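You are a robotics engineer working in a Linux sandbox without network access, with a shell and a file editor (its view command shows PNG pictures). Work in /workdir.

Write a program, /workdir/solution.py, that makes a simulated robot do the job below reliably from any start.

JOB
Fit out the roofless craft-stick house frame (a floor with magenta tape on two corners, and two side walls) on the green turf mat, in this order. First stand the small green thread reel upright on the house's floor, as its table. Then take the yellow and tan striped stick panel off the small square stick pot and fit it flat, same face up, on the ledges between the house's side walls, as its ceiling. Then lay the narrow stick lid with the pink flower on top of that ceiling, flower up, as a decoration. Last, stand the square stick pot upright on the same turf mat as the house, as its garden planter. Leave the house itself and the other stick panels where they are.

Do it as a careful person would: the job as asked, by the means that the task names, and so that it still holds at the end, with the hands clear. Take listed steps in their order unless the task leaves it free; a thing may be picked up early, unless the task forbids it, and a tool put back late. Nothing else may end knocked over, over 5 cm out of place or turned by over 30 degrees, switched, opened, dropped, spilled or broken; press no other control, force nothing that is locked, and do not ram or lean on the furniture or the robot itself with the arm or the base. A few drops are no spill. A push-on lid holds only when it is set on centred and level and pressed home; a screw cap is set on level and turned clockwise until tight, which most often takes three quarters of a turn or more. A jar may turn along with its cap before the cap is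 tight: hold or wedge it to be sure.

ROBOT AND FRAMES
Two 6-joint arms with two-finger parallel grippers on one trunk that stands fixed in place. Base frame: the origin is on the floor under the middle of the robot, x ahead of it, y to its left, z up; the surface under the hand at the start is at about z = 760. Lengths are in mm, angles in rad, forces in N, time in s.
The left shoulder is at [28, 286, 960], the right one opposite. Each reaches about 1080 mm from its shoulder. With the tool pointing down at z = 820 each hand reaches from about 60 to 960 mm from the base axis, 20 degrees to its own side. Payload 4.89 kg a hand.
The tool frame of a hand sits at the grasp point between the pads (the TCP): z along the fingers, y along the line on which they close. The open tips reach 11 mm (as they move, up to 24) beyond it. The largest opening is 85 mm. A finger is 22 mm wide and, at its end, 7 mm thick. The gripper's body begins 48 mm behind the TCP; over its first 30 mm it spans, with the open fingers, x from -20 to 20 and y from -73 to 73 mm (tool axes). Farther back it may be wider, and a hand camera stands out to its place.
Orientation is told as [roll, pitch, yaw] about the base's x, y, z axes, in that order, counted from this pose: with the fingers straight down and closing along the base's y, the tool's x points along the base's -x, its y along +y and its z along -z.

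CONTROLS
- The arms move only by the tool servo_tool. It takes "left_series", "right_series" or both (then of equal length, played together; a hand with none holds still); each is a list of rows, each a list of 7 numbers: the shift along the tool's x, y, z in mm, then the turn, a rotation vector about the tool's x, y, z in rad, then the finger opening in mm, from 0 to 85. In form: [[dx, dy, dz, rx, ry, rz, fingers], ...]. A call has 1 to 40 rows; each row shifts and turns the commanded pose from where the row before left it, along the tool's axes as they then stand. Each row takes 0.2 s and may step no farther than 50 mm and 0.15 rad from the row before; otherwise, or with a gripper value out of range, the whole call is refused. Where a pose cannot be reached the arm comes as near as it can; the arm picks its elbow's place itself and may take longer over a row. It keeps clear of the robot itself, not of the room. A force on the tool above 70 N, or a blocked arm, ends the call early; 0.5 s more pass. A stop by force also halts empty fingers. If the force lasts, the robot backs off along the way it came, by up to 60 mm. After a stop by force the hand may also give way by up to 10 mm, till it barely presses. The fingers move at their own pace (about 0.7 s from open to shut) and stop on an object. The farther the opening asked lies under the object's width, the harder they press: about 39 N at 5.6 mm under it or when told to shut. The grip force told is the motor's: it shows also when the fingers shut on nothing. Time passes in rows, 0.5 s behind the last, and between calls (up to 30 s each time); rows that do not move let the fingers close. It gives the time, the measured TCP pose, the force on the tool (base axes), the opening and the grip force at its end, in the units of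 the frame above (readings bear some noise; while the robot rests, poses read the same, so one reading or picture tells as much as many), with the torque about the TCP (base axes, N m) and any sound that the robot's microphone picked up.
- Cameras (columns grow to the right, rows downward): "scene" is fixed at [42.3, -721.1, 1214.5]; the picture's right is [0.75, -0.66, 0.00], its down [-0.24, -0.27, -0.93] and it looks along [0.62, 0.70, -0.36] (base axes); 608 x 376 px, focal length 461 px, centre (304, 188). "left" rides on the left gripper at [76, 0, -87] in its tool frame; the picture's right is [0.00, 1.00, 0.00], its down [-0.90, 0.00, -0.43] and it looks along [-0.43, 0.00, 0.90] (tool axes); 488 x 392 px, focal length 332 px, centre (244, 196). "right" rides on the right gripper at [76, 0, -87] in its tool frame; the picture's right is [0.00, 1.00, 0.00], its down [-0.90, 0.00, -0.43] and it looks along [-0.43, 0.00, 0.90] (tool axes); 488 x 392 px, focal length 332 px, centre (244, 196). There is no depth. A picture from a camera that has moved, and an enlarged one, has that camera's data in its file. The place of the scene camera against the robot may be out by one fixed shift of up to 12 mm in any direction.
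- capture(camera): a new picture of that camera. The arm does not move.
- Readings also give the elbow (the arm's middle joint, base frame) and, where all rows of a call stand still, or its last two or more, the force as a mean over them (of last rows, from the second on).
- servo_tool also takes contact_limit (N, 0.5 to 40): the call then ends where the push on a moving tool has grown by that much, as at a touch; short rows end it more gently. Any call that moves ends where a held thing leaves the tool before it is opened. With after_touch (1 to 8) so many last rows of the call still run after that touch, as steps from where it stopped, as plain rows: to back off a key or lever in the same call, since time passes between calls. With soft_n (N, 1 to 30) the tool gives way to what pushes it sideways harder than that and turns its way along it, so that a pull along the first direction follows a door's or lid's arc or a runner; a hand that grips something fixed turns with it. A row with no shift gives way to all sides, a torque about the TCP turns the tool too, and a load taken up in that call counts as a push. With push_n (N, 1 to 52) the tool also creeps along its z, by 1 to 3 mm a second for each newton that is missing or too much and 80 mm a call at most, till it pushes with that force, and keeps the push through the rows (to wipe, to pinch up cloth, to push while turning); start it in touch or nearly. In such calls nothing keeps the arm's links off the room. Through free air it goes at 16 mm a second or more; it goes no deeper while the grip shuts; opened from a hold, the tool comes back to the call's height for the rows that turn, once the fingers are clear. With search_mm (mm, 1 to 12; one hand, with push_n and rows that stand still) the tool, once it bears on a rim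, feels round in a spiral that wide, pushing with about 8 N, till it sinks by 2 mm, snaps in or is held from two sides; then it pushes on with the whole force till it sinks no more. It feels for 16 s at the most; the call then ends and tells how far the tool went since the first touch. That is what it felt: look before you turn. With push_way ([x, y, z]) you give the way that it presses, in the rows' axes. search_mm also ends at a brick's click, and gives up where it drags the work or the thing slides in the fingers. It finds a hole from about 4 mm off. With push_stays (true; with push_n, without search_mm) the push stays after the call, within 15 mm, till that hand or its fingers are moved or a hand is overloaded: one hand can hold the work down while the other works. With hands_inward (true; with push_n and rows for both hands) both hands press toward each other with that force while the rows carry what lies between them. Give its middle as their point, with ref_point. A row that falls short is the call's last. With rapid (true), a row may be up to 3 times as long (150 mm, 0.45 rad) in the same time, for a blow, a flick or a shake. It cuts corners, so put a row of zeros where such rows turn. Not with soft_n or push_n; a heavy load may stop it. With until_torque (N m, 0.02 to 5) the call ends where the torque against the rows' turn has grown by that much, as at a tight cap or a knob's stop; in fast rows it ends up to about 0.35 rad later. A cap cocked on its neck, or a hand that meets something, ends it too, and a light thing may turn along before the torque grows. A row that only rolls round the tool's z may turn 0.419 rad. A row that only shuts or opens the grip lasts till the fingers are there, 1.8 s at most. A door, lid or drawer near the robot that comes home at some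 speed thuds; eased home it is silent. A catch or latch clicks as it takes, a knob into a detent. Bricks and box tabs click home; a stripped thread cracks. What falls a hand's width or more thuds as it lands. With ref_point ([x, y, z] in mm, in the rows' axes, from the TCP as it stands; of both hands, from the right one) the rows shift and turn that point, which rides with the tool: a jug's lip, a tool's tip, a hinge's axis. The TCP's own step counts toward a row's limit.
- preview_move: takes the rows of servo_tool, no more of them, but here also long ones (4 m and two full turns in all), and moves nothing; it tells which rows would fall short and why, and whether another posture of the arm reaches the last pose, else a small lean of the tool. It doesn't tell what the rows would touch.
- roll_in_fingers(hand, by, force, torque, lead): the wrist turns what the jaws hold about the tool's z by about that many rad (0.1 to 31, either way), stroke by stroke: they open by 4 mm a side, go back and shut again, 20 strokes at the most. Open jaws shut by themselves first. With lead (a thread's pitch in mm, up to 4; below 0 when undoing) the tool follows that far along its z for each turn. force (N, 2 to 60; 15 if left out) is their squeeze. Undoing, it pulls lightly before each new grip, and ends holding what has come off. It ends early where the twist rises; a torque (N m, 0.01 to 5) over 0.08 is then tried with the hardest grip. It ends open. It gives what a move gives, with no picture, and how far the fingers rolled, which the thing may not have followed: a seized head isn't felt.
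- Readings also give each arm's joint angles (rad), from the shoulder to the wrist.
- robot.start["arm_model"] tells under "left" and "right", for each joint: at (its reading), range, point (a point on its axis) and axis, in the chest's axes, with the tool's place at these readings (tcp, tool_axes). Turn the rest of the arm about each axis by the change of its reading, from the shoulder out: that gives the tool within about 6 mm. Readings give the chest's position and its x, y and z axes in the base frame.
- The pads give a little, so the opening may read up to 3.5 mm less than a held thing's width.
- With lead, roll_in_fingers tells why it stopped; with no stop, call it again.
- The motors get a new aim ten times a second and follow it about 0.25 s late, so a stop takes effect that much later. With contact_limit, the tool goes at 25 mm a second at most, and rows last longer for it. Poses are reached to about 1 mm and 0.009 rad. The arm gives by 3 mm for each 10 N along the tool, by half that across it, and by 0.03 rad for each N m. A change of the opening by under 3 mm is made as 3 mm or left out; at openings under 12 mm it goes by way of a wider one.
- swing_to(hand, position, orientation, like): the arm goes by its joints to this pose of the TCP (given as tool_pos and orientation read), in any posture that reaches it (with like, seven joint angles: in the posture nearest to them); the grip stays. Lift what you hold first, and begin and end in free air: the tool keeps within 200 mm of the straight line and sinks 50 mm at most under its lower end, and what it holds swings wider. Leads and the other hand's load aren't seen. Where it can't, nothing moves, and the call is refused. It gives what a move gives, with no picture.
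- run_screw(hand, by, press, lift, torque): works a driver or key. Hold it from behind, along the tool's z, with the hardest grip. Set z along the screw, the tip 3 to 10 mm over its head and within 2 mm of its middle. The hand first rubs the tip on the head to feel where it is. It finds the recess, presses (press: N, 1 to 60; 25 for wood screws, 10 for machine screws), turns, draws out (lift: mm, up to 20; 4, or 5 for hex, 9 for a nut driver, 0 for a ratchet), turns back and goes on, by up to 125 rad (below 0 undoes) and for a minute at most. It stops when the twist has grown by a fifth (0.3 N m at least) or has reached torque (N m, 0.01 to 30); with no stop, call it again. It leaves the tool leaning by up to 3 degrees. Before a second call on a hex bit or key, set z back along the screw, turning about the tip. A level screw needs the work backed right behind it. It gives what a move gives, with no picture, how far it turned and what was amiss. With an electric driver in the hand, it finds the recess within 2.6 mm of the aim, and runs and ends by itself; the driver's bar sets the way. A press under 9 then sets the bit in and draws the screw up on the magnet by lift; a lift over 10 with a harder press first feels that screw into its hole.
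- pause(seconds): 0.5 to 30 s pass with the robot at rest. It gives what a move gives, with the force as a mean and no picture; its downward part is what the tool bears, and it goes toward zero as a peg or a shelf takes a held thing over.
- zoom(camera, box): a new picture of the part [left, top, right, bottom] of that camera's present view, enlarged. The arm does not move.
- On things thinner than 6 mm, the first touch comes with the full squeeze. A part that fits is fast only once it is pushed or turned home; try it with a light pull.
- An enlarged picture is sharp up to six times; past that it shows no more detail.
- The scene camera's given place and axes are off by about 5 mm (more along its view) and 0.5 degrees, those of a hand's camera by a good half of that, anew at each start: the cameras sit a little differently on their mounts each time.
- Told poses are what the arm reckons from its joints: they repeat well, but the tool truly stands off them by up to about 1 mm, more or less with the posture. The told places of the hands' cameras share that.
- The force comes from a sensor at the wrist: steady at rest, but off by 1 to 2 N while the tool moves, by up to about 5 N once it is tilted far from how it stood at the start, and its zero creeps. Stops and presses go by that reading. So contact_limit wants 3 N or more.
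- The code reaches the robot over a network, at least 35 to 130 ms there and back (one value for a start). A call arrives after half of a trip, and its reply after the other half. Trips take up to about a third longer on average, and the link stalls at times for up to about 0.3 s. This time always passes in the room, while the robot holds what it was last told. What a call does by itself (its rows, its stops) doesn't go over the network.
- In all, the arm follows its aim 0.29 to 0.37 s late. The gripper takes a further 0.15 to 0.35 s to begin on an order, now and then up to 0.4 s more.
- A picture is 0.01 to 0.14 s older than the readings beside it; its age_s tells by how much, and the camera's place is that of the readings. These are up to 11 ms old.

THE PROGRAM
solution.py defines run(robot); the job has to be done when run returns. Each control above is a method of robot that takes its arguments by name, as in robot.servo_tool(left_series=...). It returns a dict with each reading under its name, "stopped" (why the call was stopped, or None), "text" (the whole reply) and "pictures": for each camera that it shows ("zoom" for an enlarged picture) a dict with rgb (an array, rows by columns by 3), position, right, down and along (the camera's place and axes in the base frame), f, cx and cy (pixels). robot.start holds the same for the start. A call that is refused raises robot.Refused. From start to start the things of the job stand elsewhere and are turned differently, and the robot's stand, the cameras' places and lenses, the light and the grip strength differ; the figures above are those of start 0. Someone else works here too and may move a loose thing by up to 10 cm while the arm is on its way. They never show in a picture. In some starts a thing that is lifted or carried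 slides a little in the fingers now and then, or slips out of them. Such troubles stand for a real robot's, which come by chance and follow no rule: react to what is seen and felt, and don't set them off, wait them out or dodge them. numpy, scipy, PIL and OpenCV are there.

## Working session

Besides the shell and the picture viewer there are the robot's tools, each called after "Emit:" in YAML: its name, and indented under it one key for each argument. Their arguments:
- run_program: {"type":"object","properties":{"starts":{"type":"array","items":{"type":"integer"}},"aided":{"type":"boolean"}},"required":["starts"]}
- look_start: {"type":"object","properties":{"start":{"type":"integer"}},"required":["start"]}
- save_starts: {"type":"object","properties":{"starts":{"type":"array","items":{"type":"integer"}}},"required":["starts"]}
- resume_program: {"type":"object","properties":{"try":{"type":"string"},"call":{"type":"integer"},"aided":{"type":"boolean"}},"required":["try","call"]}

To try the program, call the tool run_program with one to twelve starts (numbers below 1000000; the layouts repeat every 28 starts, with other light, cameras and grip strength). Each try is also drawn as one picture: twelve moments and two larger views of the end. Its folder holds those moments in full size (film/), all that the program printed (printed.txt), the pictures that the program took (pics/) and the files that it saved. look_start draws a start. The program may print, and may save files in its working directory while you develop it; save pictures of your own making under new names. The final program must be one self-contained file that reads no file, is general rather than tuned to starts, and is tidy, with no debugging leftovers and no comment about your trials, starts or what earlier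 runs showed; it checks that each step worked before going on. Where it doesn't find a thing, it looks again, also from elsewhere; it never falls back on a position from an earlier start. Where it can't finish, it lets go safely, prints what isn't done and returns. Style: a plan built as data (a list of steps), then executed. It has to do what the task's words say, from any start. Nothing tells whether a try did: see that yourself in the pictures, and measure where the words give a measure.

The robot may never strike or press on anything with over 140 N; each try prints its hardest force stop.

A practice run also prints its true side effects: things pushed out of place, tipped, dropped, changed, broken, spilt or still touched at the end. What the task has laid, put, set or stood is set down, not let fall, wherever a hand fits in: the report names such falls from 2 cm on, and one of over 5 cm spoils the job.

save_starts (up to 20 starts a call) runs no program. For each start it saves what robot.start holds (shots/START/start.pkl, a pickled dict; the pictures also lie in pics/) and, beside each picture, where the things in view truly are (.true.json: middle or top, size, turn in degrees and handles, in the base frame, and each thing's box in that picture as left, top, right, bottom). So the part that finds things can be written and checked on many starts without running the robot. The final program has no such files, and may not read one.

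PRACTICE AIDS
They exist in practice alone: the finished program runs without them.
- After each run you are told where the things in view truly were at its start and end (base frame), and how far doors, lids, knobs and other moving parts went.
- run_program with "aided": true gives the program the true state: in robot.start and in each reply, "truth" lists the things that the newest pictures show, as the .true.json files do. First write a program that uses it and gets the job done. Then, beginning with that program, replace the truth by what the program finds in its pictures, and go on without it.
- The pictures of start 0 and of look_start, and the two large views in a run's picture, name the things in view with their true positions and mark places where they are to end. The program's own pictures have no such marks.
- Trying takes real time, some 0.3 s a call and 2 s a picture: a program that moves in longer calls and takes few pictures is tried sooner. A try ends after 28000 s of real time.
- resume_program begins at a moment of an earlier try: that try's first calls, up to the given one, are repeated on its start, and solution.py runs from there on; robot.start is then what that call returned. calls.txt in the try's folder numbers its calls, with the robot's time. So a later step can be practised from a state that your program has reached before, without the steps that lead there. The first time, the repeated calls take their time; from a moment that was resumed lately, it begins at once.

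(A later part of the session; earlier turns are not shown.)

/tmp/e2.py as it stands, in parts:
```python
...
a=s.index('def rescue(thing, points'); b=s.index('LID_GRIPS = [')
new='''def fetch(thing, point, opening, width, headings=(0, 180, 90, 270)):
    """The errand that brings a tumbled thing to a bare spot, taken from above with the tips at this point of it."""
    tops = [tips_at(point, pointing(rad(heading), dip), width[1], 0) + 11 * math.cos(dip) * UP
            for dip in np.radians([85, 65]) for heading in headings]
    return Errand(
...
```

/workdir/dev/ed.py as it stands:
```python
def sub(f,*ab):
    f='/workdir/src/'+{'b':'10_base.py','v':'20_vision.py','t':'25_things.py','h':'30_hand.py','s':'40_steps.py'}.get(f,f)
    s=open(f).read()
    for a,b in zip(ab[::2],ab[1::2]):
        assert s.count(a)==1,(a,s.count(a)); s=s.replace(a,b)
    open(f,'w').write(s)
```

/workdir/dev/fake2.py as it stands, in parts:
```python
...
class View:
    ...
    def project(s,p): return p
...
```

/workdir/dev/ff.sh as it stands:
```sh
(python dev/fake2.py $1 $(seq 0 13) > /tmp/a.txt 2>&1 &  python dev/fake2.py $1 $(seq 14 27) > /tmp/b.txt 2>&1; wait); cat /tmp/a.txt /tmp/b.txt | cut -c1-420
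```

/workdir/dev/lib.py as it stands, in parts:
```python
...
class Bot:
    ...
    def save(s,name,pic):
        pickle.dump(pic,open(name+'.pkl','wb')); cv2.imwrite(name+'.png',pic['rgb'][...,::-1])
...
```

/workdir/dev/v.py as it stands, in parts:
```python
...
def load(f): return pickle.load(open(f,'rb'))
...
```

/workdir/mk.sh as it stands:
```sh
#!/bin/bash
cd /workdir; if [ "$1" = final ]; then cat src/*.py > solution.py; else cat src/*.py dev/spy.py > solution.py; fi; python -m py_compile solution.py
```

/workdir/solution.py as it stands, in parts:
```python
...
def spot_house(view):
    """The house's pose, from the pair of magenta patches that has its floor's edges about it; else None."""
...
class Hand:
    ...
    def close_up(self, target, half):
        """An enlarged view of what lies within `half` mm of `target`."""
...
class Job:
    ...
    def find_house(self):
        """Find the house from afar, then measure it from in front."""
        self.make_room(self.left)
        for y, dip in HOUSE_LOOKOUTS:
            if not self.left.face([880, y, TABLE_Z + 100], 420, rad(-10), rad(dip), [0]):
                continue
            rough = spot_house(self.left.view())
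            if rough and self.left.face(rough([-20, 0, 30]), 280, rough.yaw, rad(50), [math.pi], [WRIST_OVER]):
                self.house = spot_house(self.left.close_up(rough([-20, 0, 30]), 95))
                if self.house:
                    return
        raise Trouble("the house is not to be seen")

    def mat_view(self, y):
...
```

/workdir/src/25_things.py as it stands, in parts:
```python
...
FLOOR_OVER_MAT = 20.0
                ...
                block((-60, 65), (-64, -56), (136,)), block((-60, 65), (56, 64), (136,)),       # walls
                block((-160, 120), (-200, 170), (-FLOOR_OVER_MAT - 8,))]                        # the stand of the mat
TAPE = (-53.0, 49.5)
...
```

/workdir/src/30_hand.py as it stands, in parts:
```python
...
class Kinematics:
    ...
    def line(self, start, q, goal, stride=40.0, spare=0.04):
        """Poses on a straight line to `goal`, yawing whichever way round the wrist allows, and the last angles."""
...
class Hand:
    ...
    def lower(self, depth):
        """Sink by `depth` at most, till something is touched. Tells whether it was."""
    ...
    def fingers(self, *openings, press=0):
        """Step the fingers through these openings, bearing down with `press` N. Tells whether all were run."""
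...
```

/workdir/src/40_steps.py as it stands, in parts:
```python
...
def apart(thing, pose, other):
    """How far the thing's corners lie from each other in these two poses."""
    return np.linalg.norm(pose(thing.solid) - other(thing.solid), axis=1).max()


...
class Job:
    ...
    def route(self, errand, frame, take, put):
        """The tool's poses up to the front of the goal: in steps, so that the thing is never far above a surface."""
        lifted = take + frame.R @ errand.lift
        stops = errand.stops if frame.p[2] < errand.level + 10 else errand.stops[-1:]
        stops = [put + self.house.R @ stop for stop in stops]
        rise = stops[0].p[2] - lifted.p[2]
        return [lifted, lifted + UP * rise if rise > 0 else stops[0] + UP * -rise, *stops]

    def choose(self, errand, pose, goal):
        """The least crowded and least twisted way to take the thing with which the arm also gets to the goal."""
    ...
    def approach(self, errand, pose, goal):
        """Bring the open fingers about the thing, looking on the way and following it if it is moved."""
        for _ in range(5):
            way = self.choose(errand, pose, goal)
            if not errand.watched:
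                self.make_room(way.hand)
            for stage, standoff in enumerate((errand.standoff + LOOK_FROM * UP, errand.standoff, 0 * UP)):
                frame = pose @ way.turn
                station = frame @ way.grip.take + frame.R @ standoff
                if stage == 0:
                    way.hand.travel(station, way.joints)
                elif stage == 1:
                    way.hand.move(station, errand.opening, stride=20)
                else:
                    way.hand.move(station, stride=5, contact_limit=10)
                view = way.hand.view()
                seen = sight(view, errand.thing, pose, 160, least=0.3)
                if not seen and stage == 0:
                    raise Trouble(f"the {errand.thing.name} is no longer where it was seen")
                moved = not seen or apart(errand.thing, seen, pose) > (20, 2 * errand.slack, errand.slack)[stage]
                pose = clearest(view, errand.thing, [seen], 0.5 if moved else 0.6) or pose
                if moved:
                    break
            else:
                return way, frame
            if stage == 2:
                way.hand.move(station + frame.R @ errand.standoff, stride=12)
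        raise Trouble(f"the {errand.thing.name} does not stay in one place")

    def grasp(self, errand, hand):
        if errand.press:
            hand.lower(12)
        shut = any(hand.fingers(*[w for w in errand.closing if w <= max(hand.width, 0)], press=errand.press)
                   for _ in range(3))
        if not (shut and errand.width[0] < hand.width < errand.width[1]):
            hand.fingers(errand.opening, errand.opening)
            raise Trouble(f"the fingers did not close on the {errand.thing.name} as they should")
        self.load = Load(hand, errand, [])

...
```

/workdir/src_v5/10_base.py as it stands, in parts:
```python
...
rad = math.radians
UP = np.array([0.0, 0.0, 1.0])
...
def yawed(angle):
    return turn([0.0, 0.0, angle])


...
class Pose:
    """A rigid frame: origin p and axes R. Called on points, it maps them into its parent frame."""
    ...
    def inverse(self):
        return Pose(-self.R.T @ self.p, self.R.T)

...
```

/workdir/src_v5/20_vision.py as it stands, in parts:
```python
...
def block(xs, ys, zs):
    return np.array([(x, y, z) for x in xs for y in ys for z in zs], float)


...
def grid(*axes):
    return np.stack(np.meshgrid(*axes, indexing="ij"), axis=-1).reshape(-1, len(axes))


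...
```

```bash
cd /workdir && awk -F'[][]' '{split($2,a," "); if (a[1]>=141 && a[1]<=162) print}' runs/038_start5/log.txt | cut -c1-200; echo; awk -F'[][]' '{split($2,a," "); if (a[1]>=145 && a[1]<=166) print}' runs/038_start2/log.txt | cut -c1-200; ls runs/038_start5 | head -20 | tr '\n' ' '; sed -n 146,156p runs/038_start5/calls.txt | cut -c1-250
```

```text
[141 250.8] best | lid 0.82 [793.  29. 839.]
[141 250.8] DROP lid from [-151.1    0.8   11.8] to [-153.9   -1.3   -9.4] yaw 12.0 tilt 0 view 40
[141 250.8] search lid [793.5  28.7 839.4] 5 err [ 0.1 -0.3  2.4] -0.9 tilt 0
[141 250.8] choose right 5 [2] crowd 0.0 goal [947.3  39.8 934.4] house err [2.3 1.8 2.4] 0.2 tilt None
[144 263.2] v41 lid [0.77, 0.77] [794.8  28.9 839.4] 5 err [ 1.5 -0.1  2.4] -0.4 tilt 0
[144 263.2] v41 lid [0.77] [794.8  28.9 839.4] 5 err [ 1.5 -0.1  2.4] -0.4 tilt 0
[146 265.2] v42 lid [0.79, 0.79] [794.6  28.6 839.4] 4 err [ 1.3 -0.4  2.4] -1.7 tilt 0
[146 265.2] v42 lid [0.79] [794.6  28.6 839.4] 4 err [ 1.3 -0.4  2.4] -1.7 tilt 0
[148 267.1] v43 lid [0.81, 0.81] [794.6  29.6 839.4] 6 err [1.2 0.5 2.4] 0.2 tilt 0
[148 267.1] v43 lid [0.81] [794.6  29.6 839.4] 6 err [1.2 0.5 2.4] 0.2 tilt 0
[149 269.6] lower False [760.7  26.8 855.9] [-0.3, 0.8, 0.0]
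[150 272.9] fingers True 40.3
[150 272.9] grasp 40.3 [760.   26.7 846.8]
[151 274.1] carry lid [760.   26.6 871. ] w 40.3 g 38.1 in tool [30.3  0.9 10.9] tilt 8
[152 276.0] carry lid [760.2  26.8 986.6] w 40.3 g 38.0 in tool [30.   0.2 11.1] tilt 7
[153 277.1] carry lid [783.9  26.  987.6] w 40.3 g 38.1 in tool [30.1  0.6 11.5] tilt 7
[154 279.8] carry lid [912.5  36.4 979.1] w 40.3 g 37.9 in tool [29.9 -0.  10.8] tilt 7
[155 284.0] lower True [912.8  36.9 958.6] [-0.4, 1.2, 0.3]
[156 285.5] fingers True 51.2
[160 289.9] v44 lid [0.73, 0.73] [946.3  43.8 934.4] 6 err [1.  1.8 2.4] -1.5 tilt 0
[160 289.9] in_place True
[160 289.9] DONE lay the lid on the ceiling

[145 278.5] best | lid 0.87 [809.  28. 838.]
[145 278.5] DROP lid from [-131.3   -0.1   49.8] to [-135.1   -2.4   -8.4] yaw 15.0 tilt 0 view 42
[145 278.5] search lid [809.   27.8 838.4] 8 err [-0.2 -0.2  1.4] -0.8 tilt 0
[145 278.5] choose right 8 [2] crowd 0.0 goal [944.5  38.3 933.4] house err [-0.5  0.3  1.4] 0.1 tilt None
[148 290.8] v43 lid [0.82, 0.82] [809.8  28.5 838.4] 8 err [0.6 0.5 1.4] -0.7 tilt 0
[148 290.8] v43 lid [0.82] [809.8  28.5 838.4] 8 err [0.6 0.5 1.4] -0.7 tilt 0
[150 292.7] v44 lid [0.85, 0.85] [809.9  28.3 838.4] 9 err [0.7 0.3 1.4] 0.1 tilt 0
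[150 292.7] v44 lid [0.85] [809.9  28.3 838.4] 9 err [0.7 0.3 1.4] 0.1 tilt 0
[152 294.6] v45 lid [0.83, 0.83] [810.1  28.4 838.4] 9 err [0.9 0.4 1.4] -0.1 tilt 0
[152 294.6] v45 lid [0.83] [810.1  28.4 838.4] 9 err [0.9 0.4 1.4] -0.1 tilt 0
[153 297.7] lower True [774.8  23.5 854.5] [-0.7, -0.3, 0.3]
[154 300.8] fingers True 40.8
[154 300.8] grasp 40.8 [775.3  22.7 855.4]
[155 301.9] carry lid [774.7  23.3 877.9] w 40.8 g 19.9 in tool [29.8  1.  20.3] tilt 1
[156 303.7] carry lid [775.3  23.4 984.8] w 40.8 g 20.5 in tool [29.3  1.  20. ] tilt 1
[157 304.7] carry lid [780.1  25.1 985.7] w 40.8 g 19.3 in tool [30.1  1.  20.4] tilt 1
[158 307.2] carry lid [909.6  35.7 977.3] w 40.8 g 19.8 in tool [29.4  0.6 20.7] tilt 1
[159 311.2] lower True [908.9  35.7 957.7] [-1.1, 0.0, 0.2]
[160 312.7] fingers True 51.5
[164 317.9] v46 lid [0.73, 0.73] [944.8  43.2 933.4] 6 err [-0.4  2.2  0.4] -1.3 tilt 1
[164 317.9] in_place True
[164 317.9] DONE lay the lid on the ceiling
calls.txt film film.png log.txt pics printed.txt solution.py v01.pkl v02.pkl v03.pkl v04.pkl v05.pkl v06.pkl v07.pkl v08.pkl v09.pkl v10.pkl v11.pkl v12.pkl v13.pkl 146 265.2 s capture
147 267.1 s servo_tool
148 267.2 s capture
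149 269.6 s servo_tool
150 272.9 s servo_tool
151 274.1 s servo_tool
152 276.0 s servo_tool
153 277.1 s servo_tool
154 279.8 s servo_tool
155 284.0 s servo_tool
156 285.5 s servo_tool
```

View /workdir/runs/038_start5/film.png

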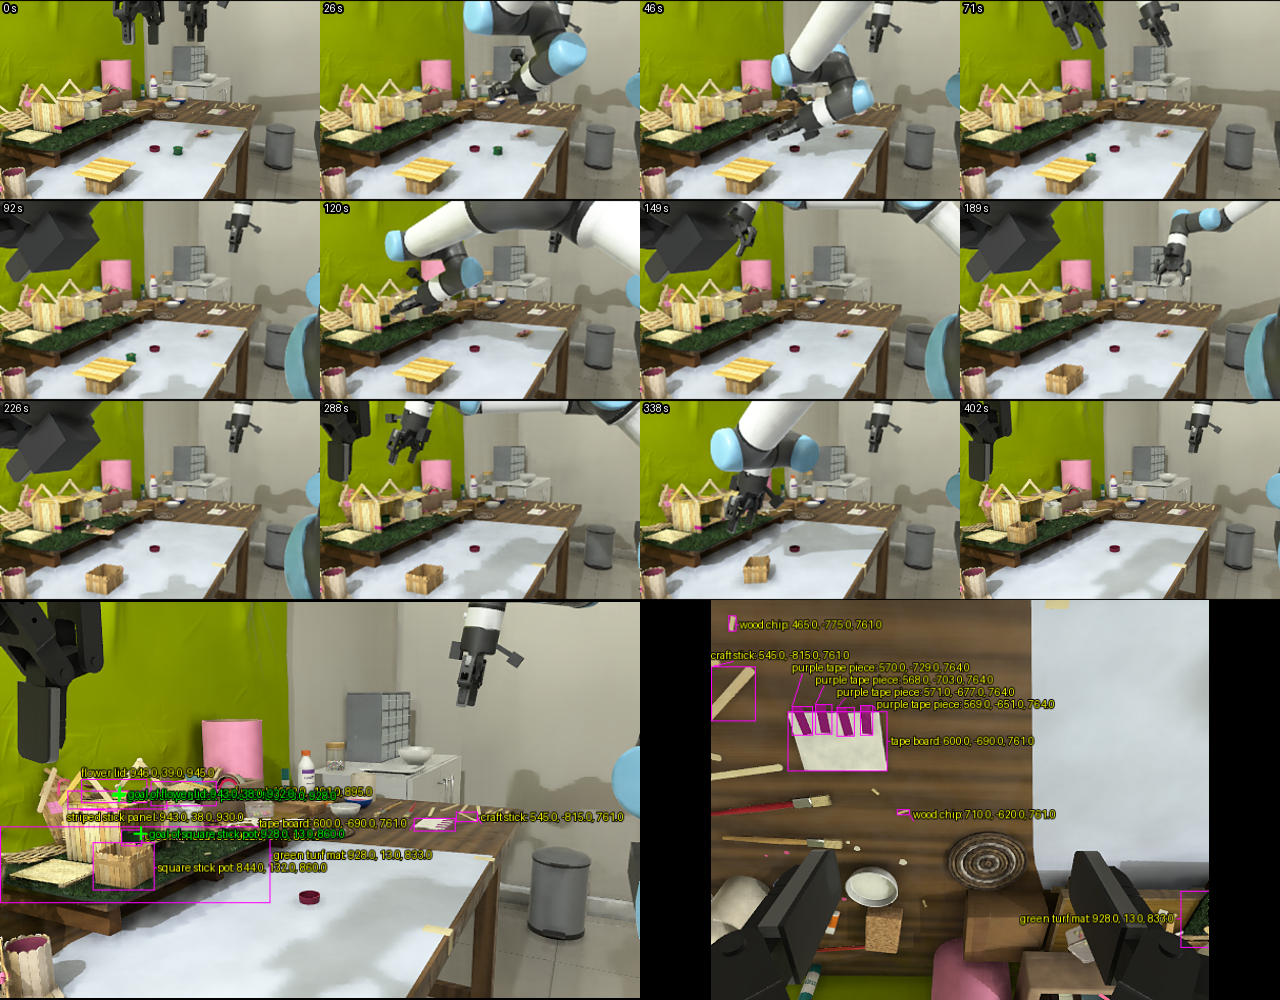

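```bash
cd /workdir && p(){ awk -F'[][]' -v a=$2 -v b=$3 '{split($2,x," "); if (x[1]>=a && x[1]<=b) print}' runs/038_start$1/log.txt | cut -c1-210 | awk '!/^\[.*\] v[0-9]+ [a-z ]+ \[[0-9.]+\] /'; }; p 0 411 445; echo; p 8 338 386
```

```text
[411 729.2] best | tipped pot 0.65 [648. 108. 760.]
[411 729.2] DROP pot from [-183.3   90.    -0.1] to [-177.7  134.8  -73.8] yaw -7.0 tilt 90 view 125
[411 729.2] search tipped pot [647.6 107.9 760. ] 83 true [656.0, 109.0, 787.0] -7.0 tilt 90
[411 729.2] choose right 83 [7] crowd 1.9 goal [440. -60. 760.] house err [-1.4  0.4  3.8] -0.0 tilt None
[416 741.3] v126 tipped pot [0.54, 0.54] [656.4 107.5 760. ] 83 true [656.0, 109.0, 787.0] -7.0 tilt 90
[418 743.2] v127 tipped pot [0.67, 0.67] [657.1 107.9 760. ] 83 true [656.0, 109.0, 787.0] -7.0 tilt 90
[420 746.2] v128 tipped pot [0.82, 0.82] [659.  108.1 760. ] 83 true [656.0, 109.0, 787.0] -7.0 tilt 90
[421 750.1] fingers True 46.1
[421 750.1] grasp 46.1 [651.6 107.8 801.4]
[422 751.3] carry tipped pot [651.4 108.1 824.8] w 46.1 g 37.3 in tool [-1.7 -0.5 14.4] tilt 89
[423 752.5] carry tipped pot [651.6 107.9 863.5] w 46.1 g 37.1 in tool [-1.8 -0.6 14.1] tilt 88
[424 757.2] carry tipped pot [446.  -57.7 863. ] w 46.1 g 37.3 in tool [-0.9 -1.3 13.9] tilt 88
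[425 758.7] carry tipped pot [445.1 -58.7 813.3] w 46.1 g 37.2 in tool [-1.  -1.3 14.2] tilt 88
[426 761.4] lower True [445.7 -58.1 800.7] [0.4, 0.7, 0.9]
[427 762.9] fingers True 57.1
[429 766.5] choose right -65 [0] crowd 0.4 goal [440. -60. 760.] house err [ 9.6 14.4  2.8] -0.0 tilt None
[433 772.3] v129 tipped pot [0.52, 0.51] [439.7 -61.2 760. ] -65 true [442.0, -62.0, 787.0] -155.0 tilt 90
[435 774.2] v130 tipped pot [0.71, 0.71] [441.  -61.2 760. ] -65 true [442.0, -62.0, 787.0] -155.0 tilt 90
[437 776.9] v131 tipped pot [0.82, 0.82] [440.9 -61.7 760. ] -65 true [442.0, -62.0, 787.0] -155.0 tilt 90
[438 781.2] fingers True 67.7
[438 781.2] grasp 67.7 [441.  -59.1 804.4]
[439 782.3] carry tipped pot [441.6 -60.  827.2] w 67.7 g 37.2 in tool [-3.7  3.5 13.1] tilt 90
[440 785.4] carry tipped pot [445.6 -70.2 830.3] w 67.2 g 36.4 in tool [24.9  3.9 22.3] tilt 97
[441 786.2] carry tipped pot [444.9 -68.5 827.1] w 67.2 g 36.6 in tool [25.6  4.3 20. ] tilt 93
[442 787.3] TROUBLE the right hand did not get where it was sent (it fell short)
[443 788.9] wait ('reel', [814.0, -32.0, 868.0], -55.0, 180) ('lid', [573.0, -33.0, 773.0], -13.0, 0) ('panel', [837.0, -24.0, 931.0], -77.0, 0) ('pot', [446.0, -78.0, 788.0], -155.0, 90)
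[445 790.8] lower True [446.3 -69.2 814.1] [0.5, 0.5, 2.2]

[338 562.5] best | tipped pot 0.75 [658.  59. 760.] | pot 0.51 [665.  59. 760.]
[338 562.5] DROP pot from [-154.3  100.3   -0.4] to [-185.    38.4  -70.8] yaw 94.0 tilt 90 view 98
[338 562.5] search tipped pot [658.1  59.5 760. ] 4 true [658.0, 60.0, 787.0] 94.0 tilt 90
[338 562.5] choose right 4 [0] crowd 4.5 goal [460. -20. 760.] house err [ 0.6 -0.8  0.8] 0.3 tilt None
[343 575.5] v99 tipped pot [0.54, 0.54] [658.7  59.3 760. ] 4 true [658.0, 60.0, 787.0] 94.0 tilt 90
[348 581.7] choose right 4 [0] crowd 4.5 goal [460. -20. 760.] house err [ 0.6 -0.8  0.8] 0.3 tilt None
[352 584.8] v102 tipped pot [0.53, 0.53] [658.5  59.8 760. ] 3 true [658.0, 60.0, 787.0] 94.0 tilt 90
[357 591.0] choose right 4 [0] crowd 4.5 goal [460. -20. 760.] house err [ 0.6 -0.8  0.8] 0.3 tilt None
[361 594.4] v105 tipped pot [0.53, 0.53] [658.8  59.  760. ] 4 true [658.0, 60.0, 787.0] 94.0 tilt 90
[366 600.9] choose right 4 [0] crowd 4.5 goal [460. -20. 760.] house err [ 0.6 -0.8  0.8] 0.3 tilt None
[370 603.9] v108 tipped pot [0.53, 0.53] [658.7  59.6 760. ] 4 true [658.0, 60.0, 787.0] 94.0 tilt 90
[375 610.2] choose right 4 [0] crowd 4.5 goal [460. -20. 760.] house err [ 0.6 -0.8  0.8] 0.3 tilt None
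[379 614.1] v111 tipped pot [0.52, 0.52] [658.3  59.7 760. ] 4 true [658.0, 60.0, 787.0] 94.0 tilt 90
[384 620.4] TROUBLE the tipped pot does not stay in one place
```

```bash
cd /workdir && cat > dev/ortho.py <<'E'
import sys,pickle,glob; sys.path.insert(0,'/workdir')
exec(''.join(open(f).read() for f in sorted(glob.glob('/workdir/src/*.py'))))
from PIL import Image,ImageDraw
run_,z=sys.argv[1],float(sys.argv[2]); ims=[]
for k in sys.argv[3:]:
    d=pickle.load(open(f'/workdir/runs/{run_}/v{int(k):02d}.pkl','rb')); v=View(d['pic'],Pose(*d['tool'])@Pose(*d['mount']),d['white'])
    H=d['truth']['house frame floor']['top']; house=Pose(H,yawed(rad(4.5)))
    xs,ys=np.arange(60,-360,-1.5),np.arange(300,-560,-1.5)
    P=house(grid(xs,ys,[z-H[2]])); uv=v.project(P).reshape(len(xs),len(ys),2).astype(np.float32)
    im=Image.fromarray(cv2.remap(d['pic']['rgb'],uv[...,0],uv[...,1],cv2.INTER_LINEAR)); dr=ImageDraw.Draw(im)
    for x in (-160,-195): dr.line([(0,(60-x)/1.5),(len(ys),(60-x)/1.5)],fill=(255,0,0))
    for y in range(-500,301,100): dr.text(((300-y)/1.5,2),str(y),fill=(255,255,0))
    ims.append(np.array(im))
Image.fromarray(np.concatenate(ims,0)).save('/workdir/view/a.png')
E
python dev/ortho.py 038_start8 835 1 2 3 && echo ok
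```

```text
ok
```

View /workdir/view/a.png

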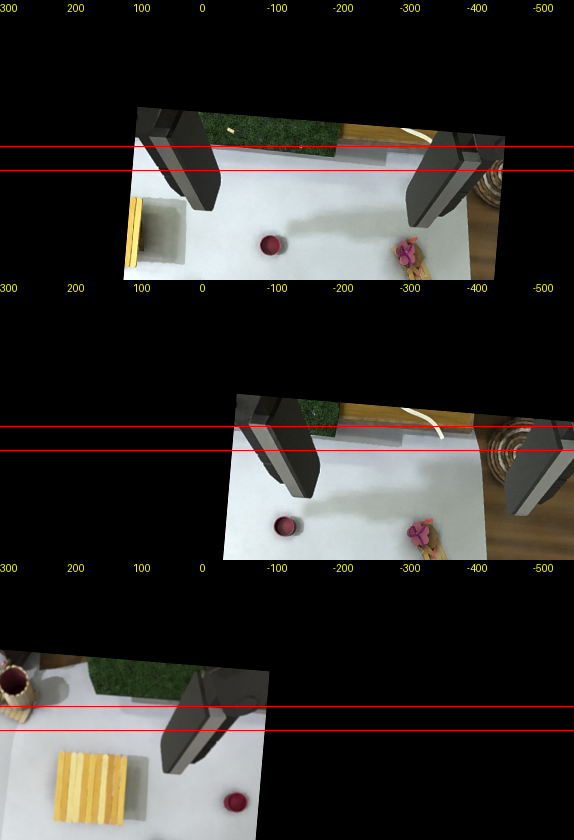

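```bash
cd /workdir && cp -r src src_v6 && python - <<'E'
exec(open('/workdir/dev/ed.py').read())
sub('t','''block((-160, 120), (-200, 170), (-FLOOR_OVER_MAT - 8,))]                        # the stand of the mat''',
'''block((-160, 120), (-400, 170), (-FLOOR_OVER_MAT - 8,))]                        # the stand of the mat
MAT_OVERHANG = -180.0       # what reaches farther in than this may lie under the mat's edge''')
sub('s','''        lifted = take + frame.R @ errand.lift
        stops = errand.stops if frame.p[2] < errand.level + 10 else errand.stops[-1:]
        stops = [put + self.house.R @ stop for stop in stops]
        rise = stops[0].p[2] - lifted.p[2]
        return [lifted, lifted + UP * rise if rise > 0 else stops[0] + UP * -rise, *stops]
''','''        on_table = frame.p[2] < errand.level + 10
        under_mat = self.house.inverse()(frame(errand.thing.solid))[:, 0].max() - MAT_OVERHANG
        drawn_out = [take + self.house.R @ (-under_mat, 0, 4)] if on_table and under_mat > 0 else []
        lifted = [take, *drawn_out][-1] + frame.R @ errand.lift
        stops = [put + self.house.R @ stop for stop in (errand.stops if on_table else errand.stops[-1:])]
        rise = stops[0].p[2] - lifted.p[2]
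        return [*drawn_out, lifted, lifted + UP * rise if rise > 0 else stops[0] + UP * -rise, *stops]
''')
sub('s','''        for _ in range(5):
            way = self.choose(errand, pose, goal)''','''        missed = False
        for _ in range(5):
            way = self.choose(errand, pose, goal)''')
sub('s','''                moved = not seen or apart(errand.thing, seen, pose) > (20, 2 * errand.slack, errand.slack)[stage]
''','''                if seen:
                    moved = apart(errand.thing, seen, pose) > (20, 2 * errand.slack, errand.slack)[stage]
                else:
                    moved = missed = not missed         # missed twice from close by, it is only hard to make out
''')
sub('s','''        if errand.press:
            hand.lower(12)
        shut = any(hand.fingers(*[w for w in errand.closing if w <= max(hand.width, 0)], press=errand.press)
                   for _ in range(3))
''','''        press = errand.press if errand.press and hand.lower(12) else 0
        shut = any(hand.fingers(*[w for w in errand.closing if w <= max(hand.width, 0)], press=press) for _ in range(3))
''')
E
awk 'length>120' src/*.py; bash dev/ff.sh 0 | tail -32
```

```text
0 589 re:l-20 pa:l0 li:r125/0 po:l-90  | LwallL/pot 5 [738.  62. 892.]
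1 596 re:l-20 pa:l0 li:r21/0 po:l-90  | LwallL/pot 5 [788. 112. 881.]
2 628 re:l-20 pa:l0 li:r-166/2 po:l-90  | LwallL/pot 5 [838. 112. 881.]
3 581 re:l-50 pa:l0 li:r-136/0 po:l-90  | LwallL/pot 5 [788. 112. 881.]
4 584 re:l10 pa:l0 li:r156/0 po:l-90  | LwallL/pot 5 [738. 162. 894.]
5 630 re:l-20 pa:l0 li:r86/2 po:l-90  | LwallL/pot 5 [838. 112. 881.]
6 579 re:l-60 pa:l0 li:r-50/0 po:l-90  | LwallL/pot 5 [738. 112. 883.]
7 609 re:l0 pa:l0 li:r22/0 po:l-90  | LwallL/pot 5 [788. 112. 881.]
8 598 re:l-20 pa:l0 li:r31/0 po:l-90  | LwallL/pot 5 [738. 112. 883.]
9 590 re:l-40 pa:l0 li:r137/0 po:l-90  | LwallL/pot 5 [788. 112. 881.]
10 626 re:l-20 pa:l0 li:r-119/2 po:l-90  | LwallL/pot 5 [838. 112. 881.]
11 624 re:l-20 pa:l0 li:r165/2 po:l-90  | LwallL/pot 5 [838. 112. 881.]
12 623 re:r10 pa:l0 li:r42/1 po:l-90  | cap/reel 1 [ 648. -187.  783.] | LwallL/pot 5 [838.  62. 888.]
13 605 re:l-20 pa:l0 li:r38/0 po:l-90  | LwallL/pot 5 [788. 112. 881.]
14 588 re:l-10 pa:l0 li:r-168/0 po:l-90  | LwallL/pot 5 [788. 112. 881.]
15 577 re:l-20 pa:l0 li:r-78/0 po:l-90  | LwallL/pot 5 [738. 112. 883.]
16 596 re:l-20 pa:l0 li:r81/0 po:l-90  | LwallL/pot 5 [788. 112. 881.]
17 588 re:l-20 pa:l0 li:r-49/5 po:l-90  | LwallL/pot 5 [838. 162. 892.]
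18 582 re:l-20 pa:l0 li:r-99/0 po:l-90  | LwallL/pot 5 [788.  62. 882.]
19 587 re:l-20 pa:l0 li:r-47/0 po:l-90  | LwallL/pot 5 [788. 112. 881.]
20 588 re:l-20 pa:l0 li:r118/0 po:l-90  | LwallL/pot 5 [788. 112. 881.]
21 578 re:l0 pa:l0 li:r-54/0 po:l-90  | LwallL/pot 5 [788. 112. 881.]
22 590 re:l-20 pa:l0 li:r91/0 po:l-90  | LwallL/pot 5 [788. 112. 881.]
23 606 re:r0 pa:l0 li:r129/1 po:l-90  | LwallL/pot 5 [838.  62. 888.]
24 591 re:l-70 pa:l0 li:r174/0 po:l-90  | LwallL/pot 5 [788.  62. 882.]
25 597 re:l-20 pa:l0 li:r57/0 po:l-90  | LwallL/pot 5 [738. 162. 894.]
26 586 re:l-20 pa:l0 li:r-128/0 po:l-90  | LwallL/pot 5 [788. 112. 881.]
27 589 re:l-30 pa:l0 li:r138/0 po:l-90  | LwallL/pot 5 [788. 112. 881.]
```

```bash
cd /workdir && python - <<'E'
exec(open('/workdir/dev/ed.py').read())
sub('s','''                    moved = missed = not missed         # missed twice from close by, it is only hard to make out
''','''                    moved, missed = not missed, True        # if missed again, it is only hard to make out close by
''')
E
awk 'length>120' src/*.py; for s in 1 2 3 100; do echo "-- seed $s"; bash dev/ff.sh $s | sed -E 's/ \| LwallL\/pot [0-9]+ \[[^]]*\]//; s/ \| table\/lid -?[0-9]+ \[[^]]*\]//' | grep -E "\||Could|Not done|Error" | cut -c1-260; done; grep -n "def servo_tool" -A42 dev/fake2.py
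```

```text
-- seed 1
0 634 re:l-20 re:l-10 pa:l0 li:r125/0 li:r125/0 po:l-90 po:l7  | cap/reel 6 [ 530. -190.  786.]
3 619 re:l-50 re:l-50 pa:l0 li:r-136/0 li:r-136/0 po:l-90 po:l-90  | cap/reel 6 [648. -32. 783.]
-- seed 2
12 668 re:r10 re:r-50 pa:l0 li:r42/1 li:r42/1 po:l-90 po:l-90  | lid/reel 7 [ 611. -224.  783.]
-- seed 3
1 786 re:l-20 re:l-20 pa:l0 li:r21/0 li:l21/0 po:l7 po:l7 po:l-173 ['stand the pot on the turf mat: the fingers did not close on the pot as they should'] | mat/pot 3 [655. 177. 803.]
6 621 re:l-60 re:l-70 pa:l0 li:r-50/0 li:r-50/0 po:l-90 po:l7  | pot/lid 6 [492.  96. 785.]
-- seed 100
1 1491 <treel [-231  16 -97]> <ulid [-100  45 -20]> <tpot [-285  96 -97]>  | mat/lid -0 [787.  45. 869.]
5 1571 <treel [-200  19 -97]> <ulid [-308 -124 -97]> <tpot [-235  75 -97]>  | cap/lid -4 [638. -79. 782.]
17 1450 <treel [-403 -86 -97]> <ulid [-269 -114 -97]> <tpot [-216 140 -97]>  | cap/lid -6 [689. -15. 785.]
21 1633 <treel [-205  52 -97]> <ulid [-364 -70 -97]> <upot [-121 -39 -20]>  | cap/lid -6 [569. -51. 786.]
22 1509 <treel [-332  22 -97]> <ulid [-237 -81 -97]> <tpot [-287  73 -97]>  | cap/lid -3 [651. -90. 786.]
25 1440 <treel [-338  71 -97]> <ulid [-124 -17 -20]> <tpot [-222  40 -97]>  | mat/lid -4 [706.  88. 859.]
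26 1558 <treel [-104  30 -20]> <ulid [-220  72 -97]> <tpot [-200  32 -97]>  | pot/lid -7 [670. 126. 796.]
43:    def servo_tool(s,left_series=None,right_series=None,**k):
44-        h='left' if left_series else 'right'; rows=left_series or right_series
45-        if k.get('contact_limit',9)>5: k={}
46-        if 'contact_limit' in k: rows=rows[:-5]
47-        for r in rows:
48-            assert np.linalg.norm(r[:3])<=50 and (np.linalg.norm(r[3:6])<=.15 or (np.linalg.norm(r[:5])<1e-6 and abs(r[5])<.419)),r
49-            P=s.pose(h)@Pose(r[:3],turn(r[3:6])); q=s.K[h].solve(P,s.r[h+'_joint angles'])
50-            if q is None: s.notes.append(f'tight {h} {P.p}'); q=s.r[h+'_joint angles']
51-            w={'reel':31,'panel':2,'lid':40.8 if s.shape['lid'] is LID else 6,'pot':58}.get(s.cur,0)
52-            if r[6]<w and not s.held:
53-                e={'reel':STAND_REEL,'panel':FIT_PANEL}.get(s.cur)
54-                s.held=(h,s.cur,P.inverse()@s.T[s.cur] if s.cur!='panel' else FIT_PANEL.grips[0].hold.inverse())
55-            if s.held and s.held[0]==h and r[6]>w and not(s.cur=='lid' and 0): s.held=None
56-            s.r[h+'_width']=max(r[6],w) if s.held and s.held[0]==h else r[6]; s.set(h,P,q)
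57-        return {**s.r,'stopped':'touch' if 'contact_limit' in k else None}
58-    def swing_to(s,hand,position,orientation,like):
59-        P=Pose(position,Rotation.from_euler('xyz',orientation).as_matrix()@TOOL_DOWN); q=s.K[hand].solve(P,like,True); assert q is not None
60-        if abs(abs(P.p[1])-540)>1: s.notes.append(f'swing {hand} {s.pose(hand).p}->{P.p}')
61-        s.set(hand,P,q); return {**s.r,'stopped':None}
62-    def capture(s,camera): return s.start
63-    def zoom(s,camera,box): return {'pictures':{'zoom':None}}
64-    def pause(s,seconds): return s.r
65-class View:
66-    def __init__(s,pic,camera,*a): s.camera=camera
67-    def project(s,p): return p
68-    def sample(s,c,p):
69-        R=W['r']
70-        if c==TURF: l=R.H.inverse()(p); return ((l[:,0]<-50)&(p[:,0]>R.m[0]+686)&(abs(l[:,1])<150))*1.
71-        B=[R.box[k] for k in('pen','cap','mat')]+[(R.T[t.name],t.solid.min(0),t.solid.max(0)) for t in R.shape.values() for t in [t._replace(name=base(t))]]; o=np.ones(p.shape[:-1])
72-        for F,lo,hi in B: l=F.inverse()(p)[...,:2]; o[((l>np.array(lo)[:2])&(l<np.array(hi)[:2])).all(-1)]=0
73-        return o
74-mount_from_fingers=lambda *a:(0,None); spot_house=lambda v:W['r'].H; refine=lambda v,e,p,**k:p; agreement=lambda *a:1
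75-base=lambda t:t.name.split()[-1]
76-matches=lambda v,ts,*a,**k:[Match(1,W['r'].shape[base(ts[0])],W['r'].T[base(ts[0])])]
77-clearest=lambda v,t,p,*a:p[0]
78-def sight(v,t,e,*a,**k):
79-    R=W['r']; p=R.T[base(t)]
80-    if 0<R.seed<100 and t.name not in R.moved and t.name!='panel' and v.camera.p[2]<960 and p.p[2]<765:
81-        R.moved.add(t.name)
82-        for _ in range(50):
83-            a=R.rng.uniform(0,7); q=p+R.rng.uniform(50,100)*np.array([math.cos(a),math.sin(a),0]); pts=np.r_[q(t.solid),[q.p]]; pts[:,2]=761
84-            if q.p[0]>R.m[0]+330 and not any(touches(pts,F,np.array([lo,hi],float),15) for F,lo,hi in [R.box[k] for k in('pen','cap','mat')]+[(R.T[o.name],o.solid.min(0),o.solid.max(0)) for o in(LID,PANEL) if o.name!=t.name and R.T[o.name].p[2]<820]): R.T[t.name]=p=q; break
85-    return p.level() if t is not REEL else Pose(p.p)
```

```bash
cd /workdir && sed -n 86,125p dev/fake2.py | cut -c1-220
```

```text
d0=Job.deliver
def deliver(s,e):
    R=W['r']; n=R.cur=e.thing.name
    if R.seed>=100 and e.rescues and n not in R.moved:
        R.moved.add(n); s.places.pop(n,None); t=R.shape[n]=e.rescues[R.rng.integers(len(e.rescues))][0].thing
        while 1:
            a=R.rng.random(); on=R.rng.random()<.2
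            q=Pose(R.H([R.rng.uniform(-130,-100),R.rng.uniform(-40,90),-20]) if on else R.T[n].p*a+(1-a)*R.H([-190,0,-97])+[*R.rng.normal(0,30,2),0],yawed(R.rng.uniform(-3.14,3.14))); pts=np.r_[q(t.solid),[q.p]]; pts[:,2
            if not any(touches(pts,F,np.array([lo,hi],float),0) for F,lo,hi in [R.box[k] for k in('pen','cap','mat','floor')]+[(R.T[o.name],o.solid.min(0),o.solid.max(0)) for o in(LID,PANEL,POT) if o.name!=n and R.T[o.na
    d0(s,e)
b0=Job.bring
def bring(s,e,p):
    h=b0(s,e,p); R=W['r']
    if ' ' in e.thing.name:
        g=s.goals[e.thing.name]; n=base(e.thing); R.T[n]=g
        if len(e.hands)==1 or n=='lid':
            R.shape[n]={'tipped reel':REEL,'tipped pot':POT,'upturned lid':LID,'upturned pot':TIPPED_POT}[e.thing.name]; R.notes.append(f'@{g.p[:2]}')
            if n=='reel': R.T[n]=Pose(g.p)
    return h
Job.bring=bring
PLAN=[(x[0],deliver,*x[2:]) if x[1] is d0 else x for x in PLAN]
c0=Job.choose
def choose(s,e,p,g):
    w=c0(s,e,p,g); W['r'].notes.append(f"{e.thing.name[:2]}:{w.hand.name[0]}{round(math.degrees((p@w.turn).yaw))}"+(f"/{[i for i,x in enumerate(e.grips) if x is w.grip][0]}" if e.thing is LID else '')); return w
Job.choose=choose
if __name__=='__main__':
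  for n in map(int,sys.argv[2:]):
    b=io.StringIO(); W['r']=R=Fake(n,int(sys.argv[1]))
    try:
        with contextlib.redirect_stdout(b): run(R)
    except Exception as x: print('EXC',repr(x),[f.name for f in traceback.extract_tb(x.__traceback__)][-5:])
    lim=lambda k,c:{'table':-5,'arms':15,'floor':-2,'mat':8,'gabL':2,'gabR':2}.get(k,-3 if (k,c)==('panel','lid') else 8)
    if R.seed>=100: R.notes=[x for x in R.notes if x[0]=='<' or x[:2] in('sw','tig')]; lim=lambda k,c:{'table':-5,'arms':15,'floor':-2}.get(k,-3 if (k,c)==('panel','lid') else 0)
    if R.seed<100 or 'Could' in b.getvalue() or any(d<lim(k,c) for (k,c),(d,h,p) in R.near.items()): print(n,R.rows,*R.notes[:22],[l[10:] for l in dict.fromkeys(b.getvalue().split('\n')) if l[:3] in('Cou','Not')] or '',*
```

```bash
cd /workdir && python - <<'E'
exec(open('/workdir/dev/ed.py').read())
sub('s','''                self.house = spot_house(self.left.close_up(rough([-20, 0, 30]), 95))
                if self.house:
                    return
''','''                house = spot_house(self.left.close_up(rough([-20, 0, 30]), 95))
                if house:
                    self.house = house
                    return
''')
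E
./mk.sh final && python - <<'E'
import ast,re,collections
src=open('/workdir/solution.py').read(); t=ast.parse(src)
names=collections.Counter(re.findall(r'[A-Za-z_]\w*',src))
defs=[n.name for n in ast.walk(t) if isinstance(n,(ast.FunctionDef,ast.ClassDef))]+[x.id for n in ast.walk(t) if isinstance(n,ast.Assign) for y in n.targets for x in ast.walk(y) if isinstance(x,ast.Name)]+[a.asname or a.name for n in ast.walk(t) if isinstance(n,(ast.Import,ast.ImportFrom)) for a in n.names]
print('used once:',sorted({d for d in defs if names[d]<2 and not d.startswith('__')}))
print('suspect words:',re.findall(r'(?i)\b(truth|debug|trial|open\(|pickle|start \d|earlier)\b',src), len(src.split('\n')))
E
```

```text
used once: ['list', 'tilt']
suspect words: [] 1159
```

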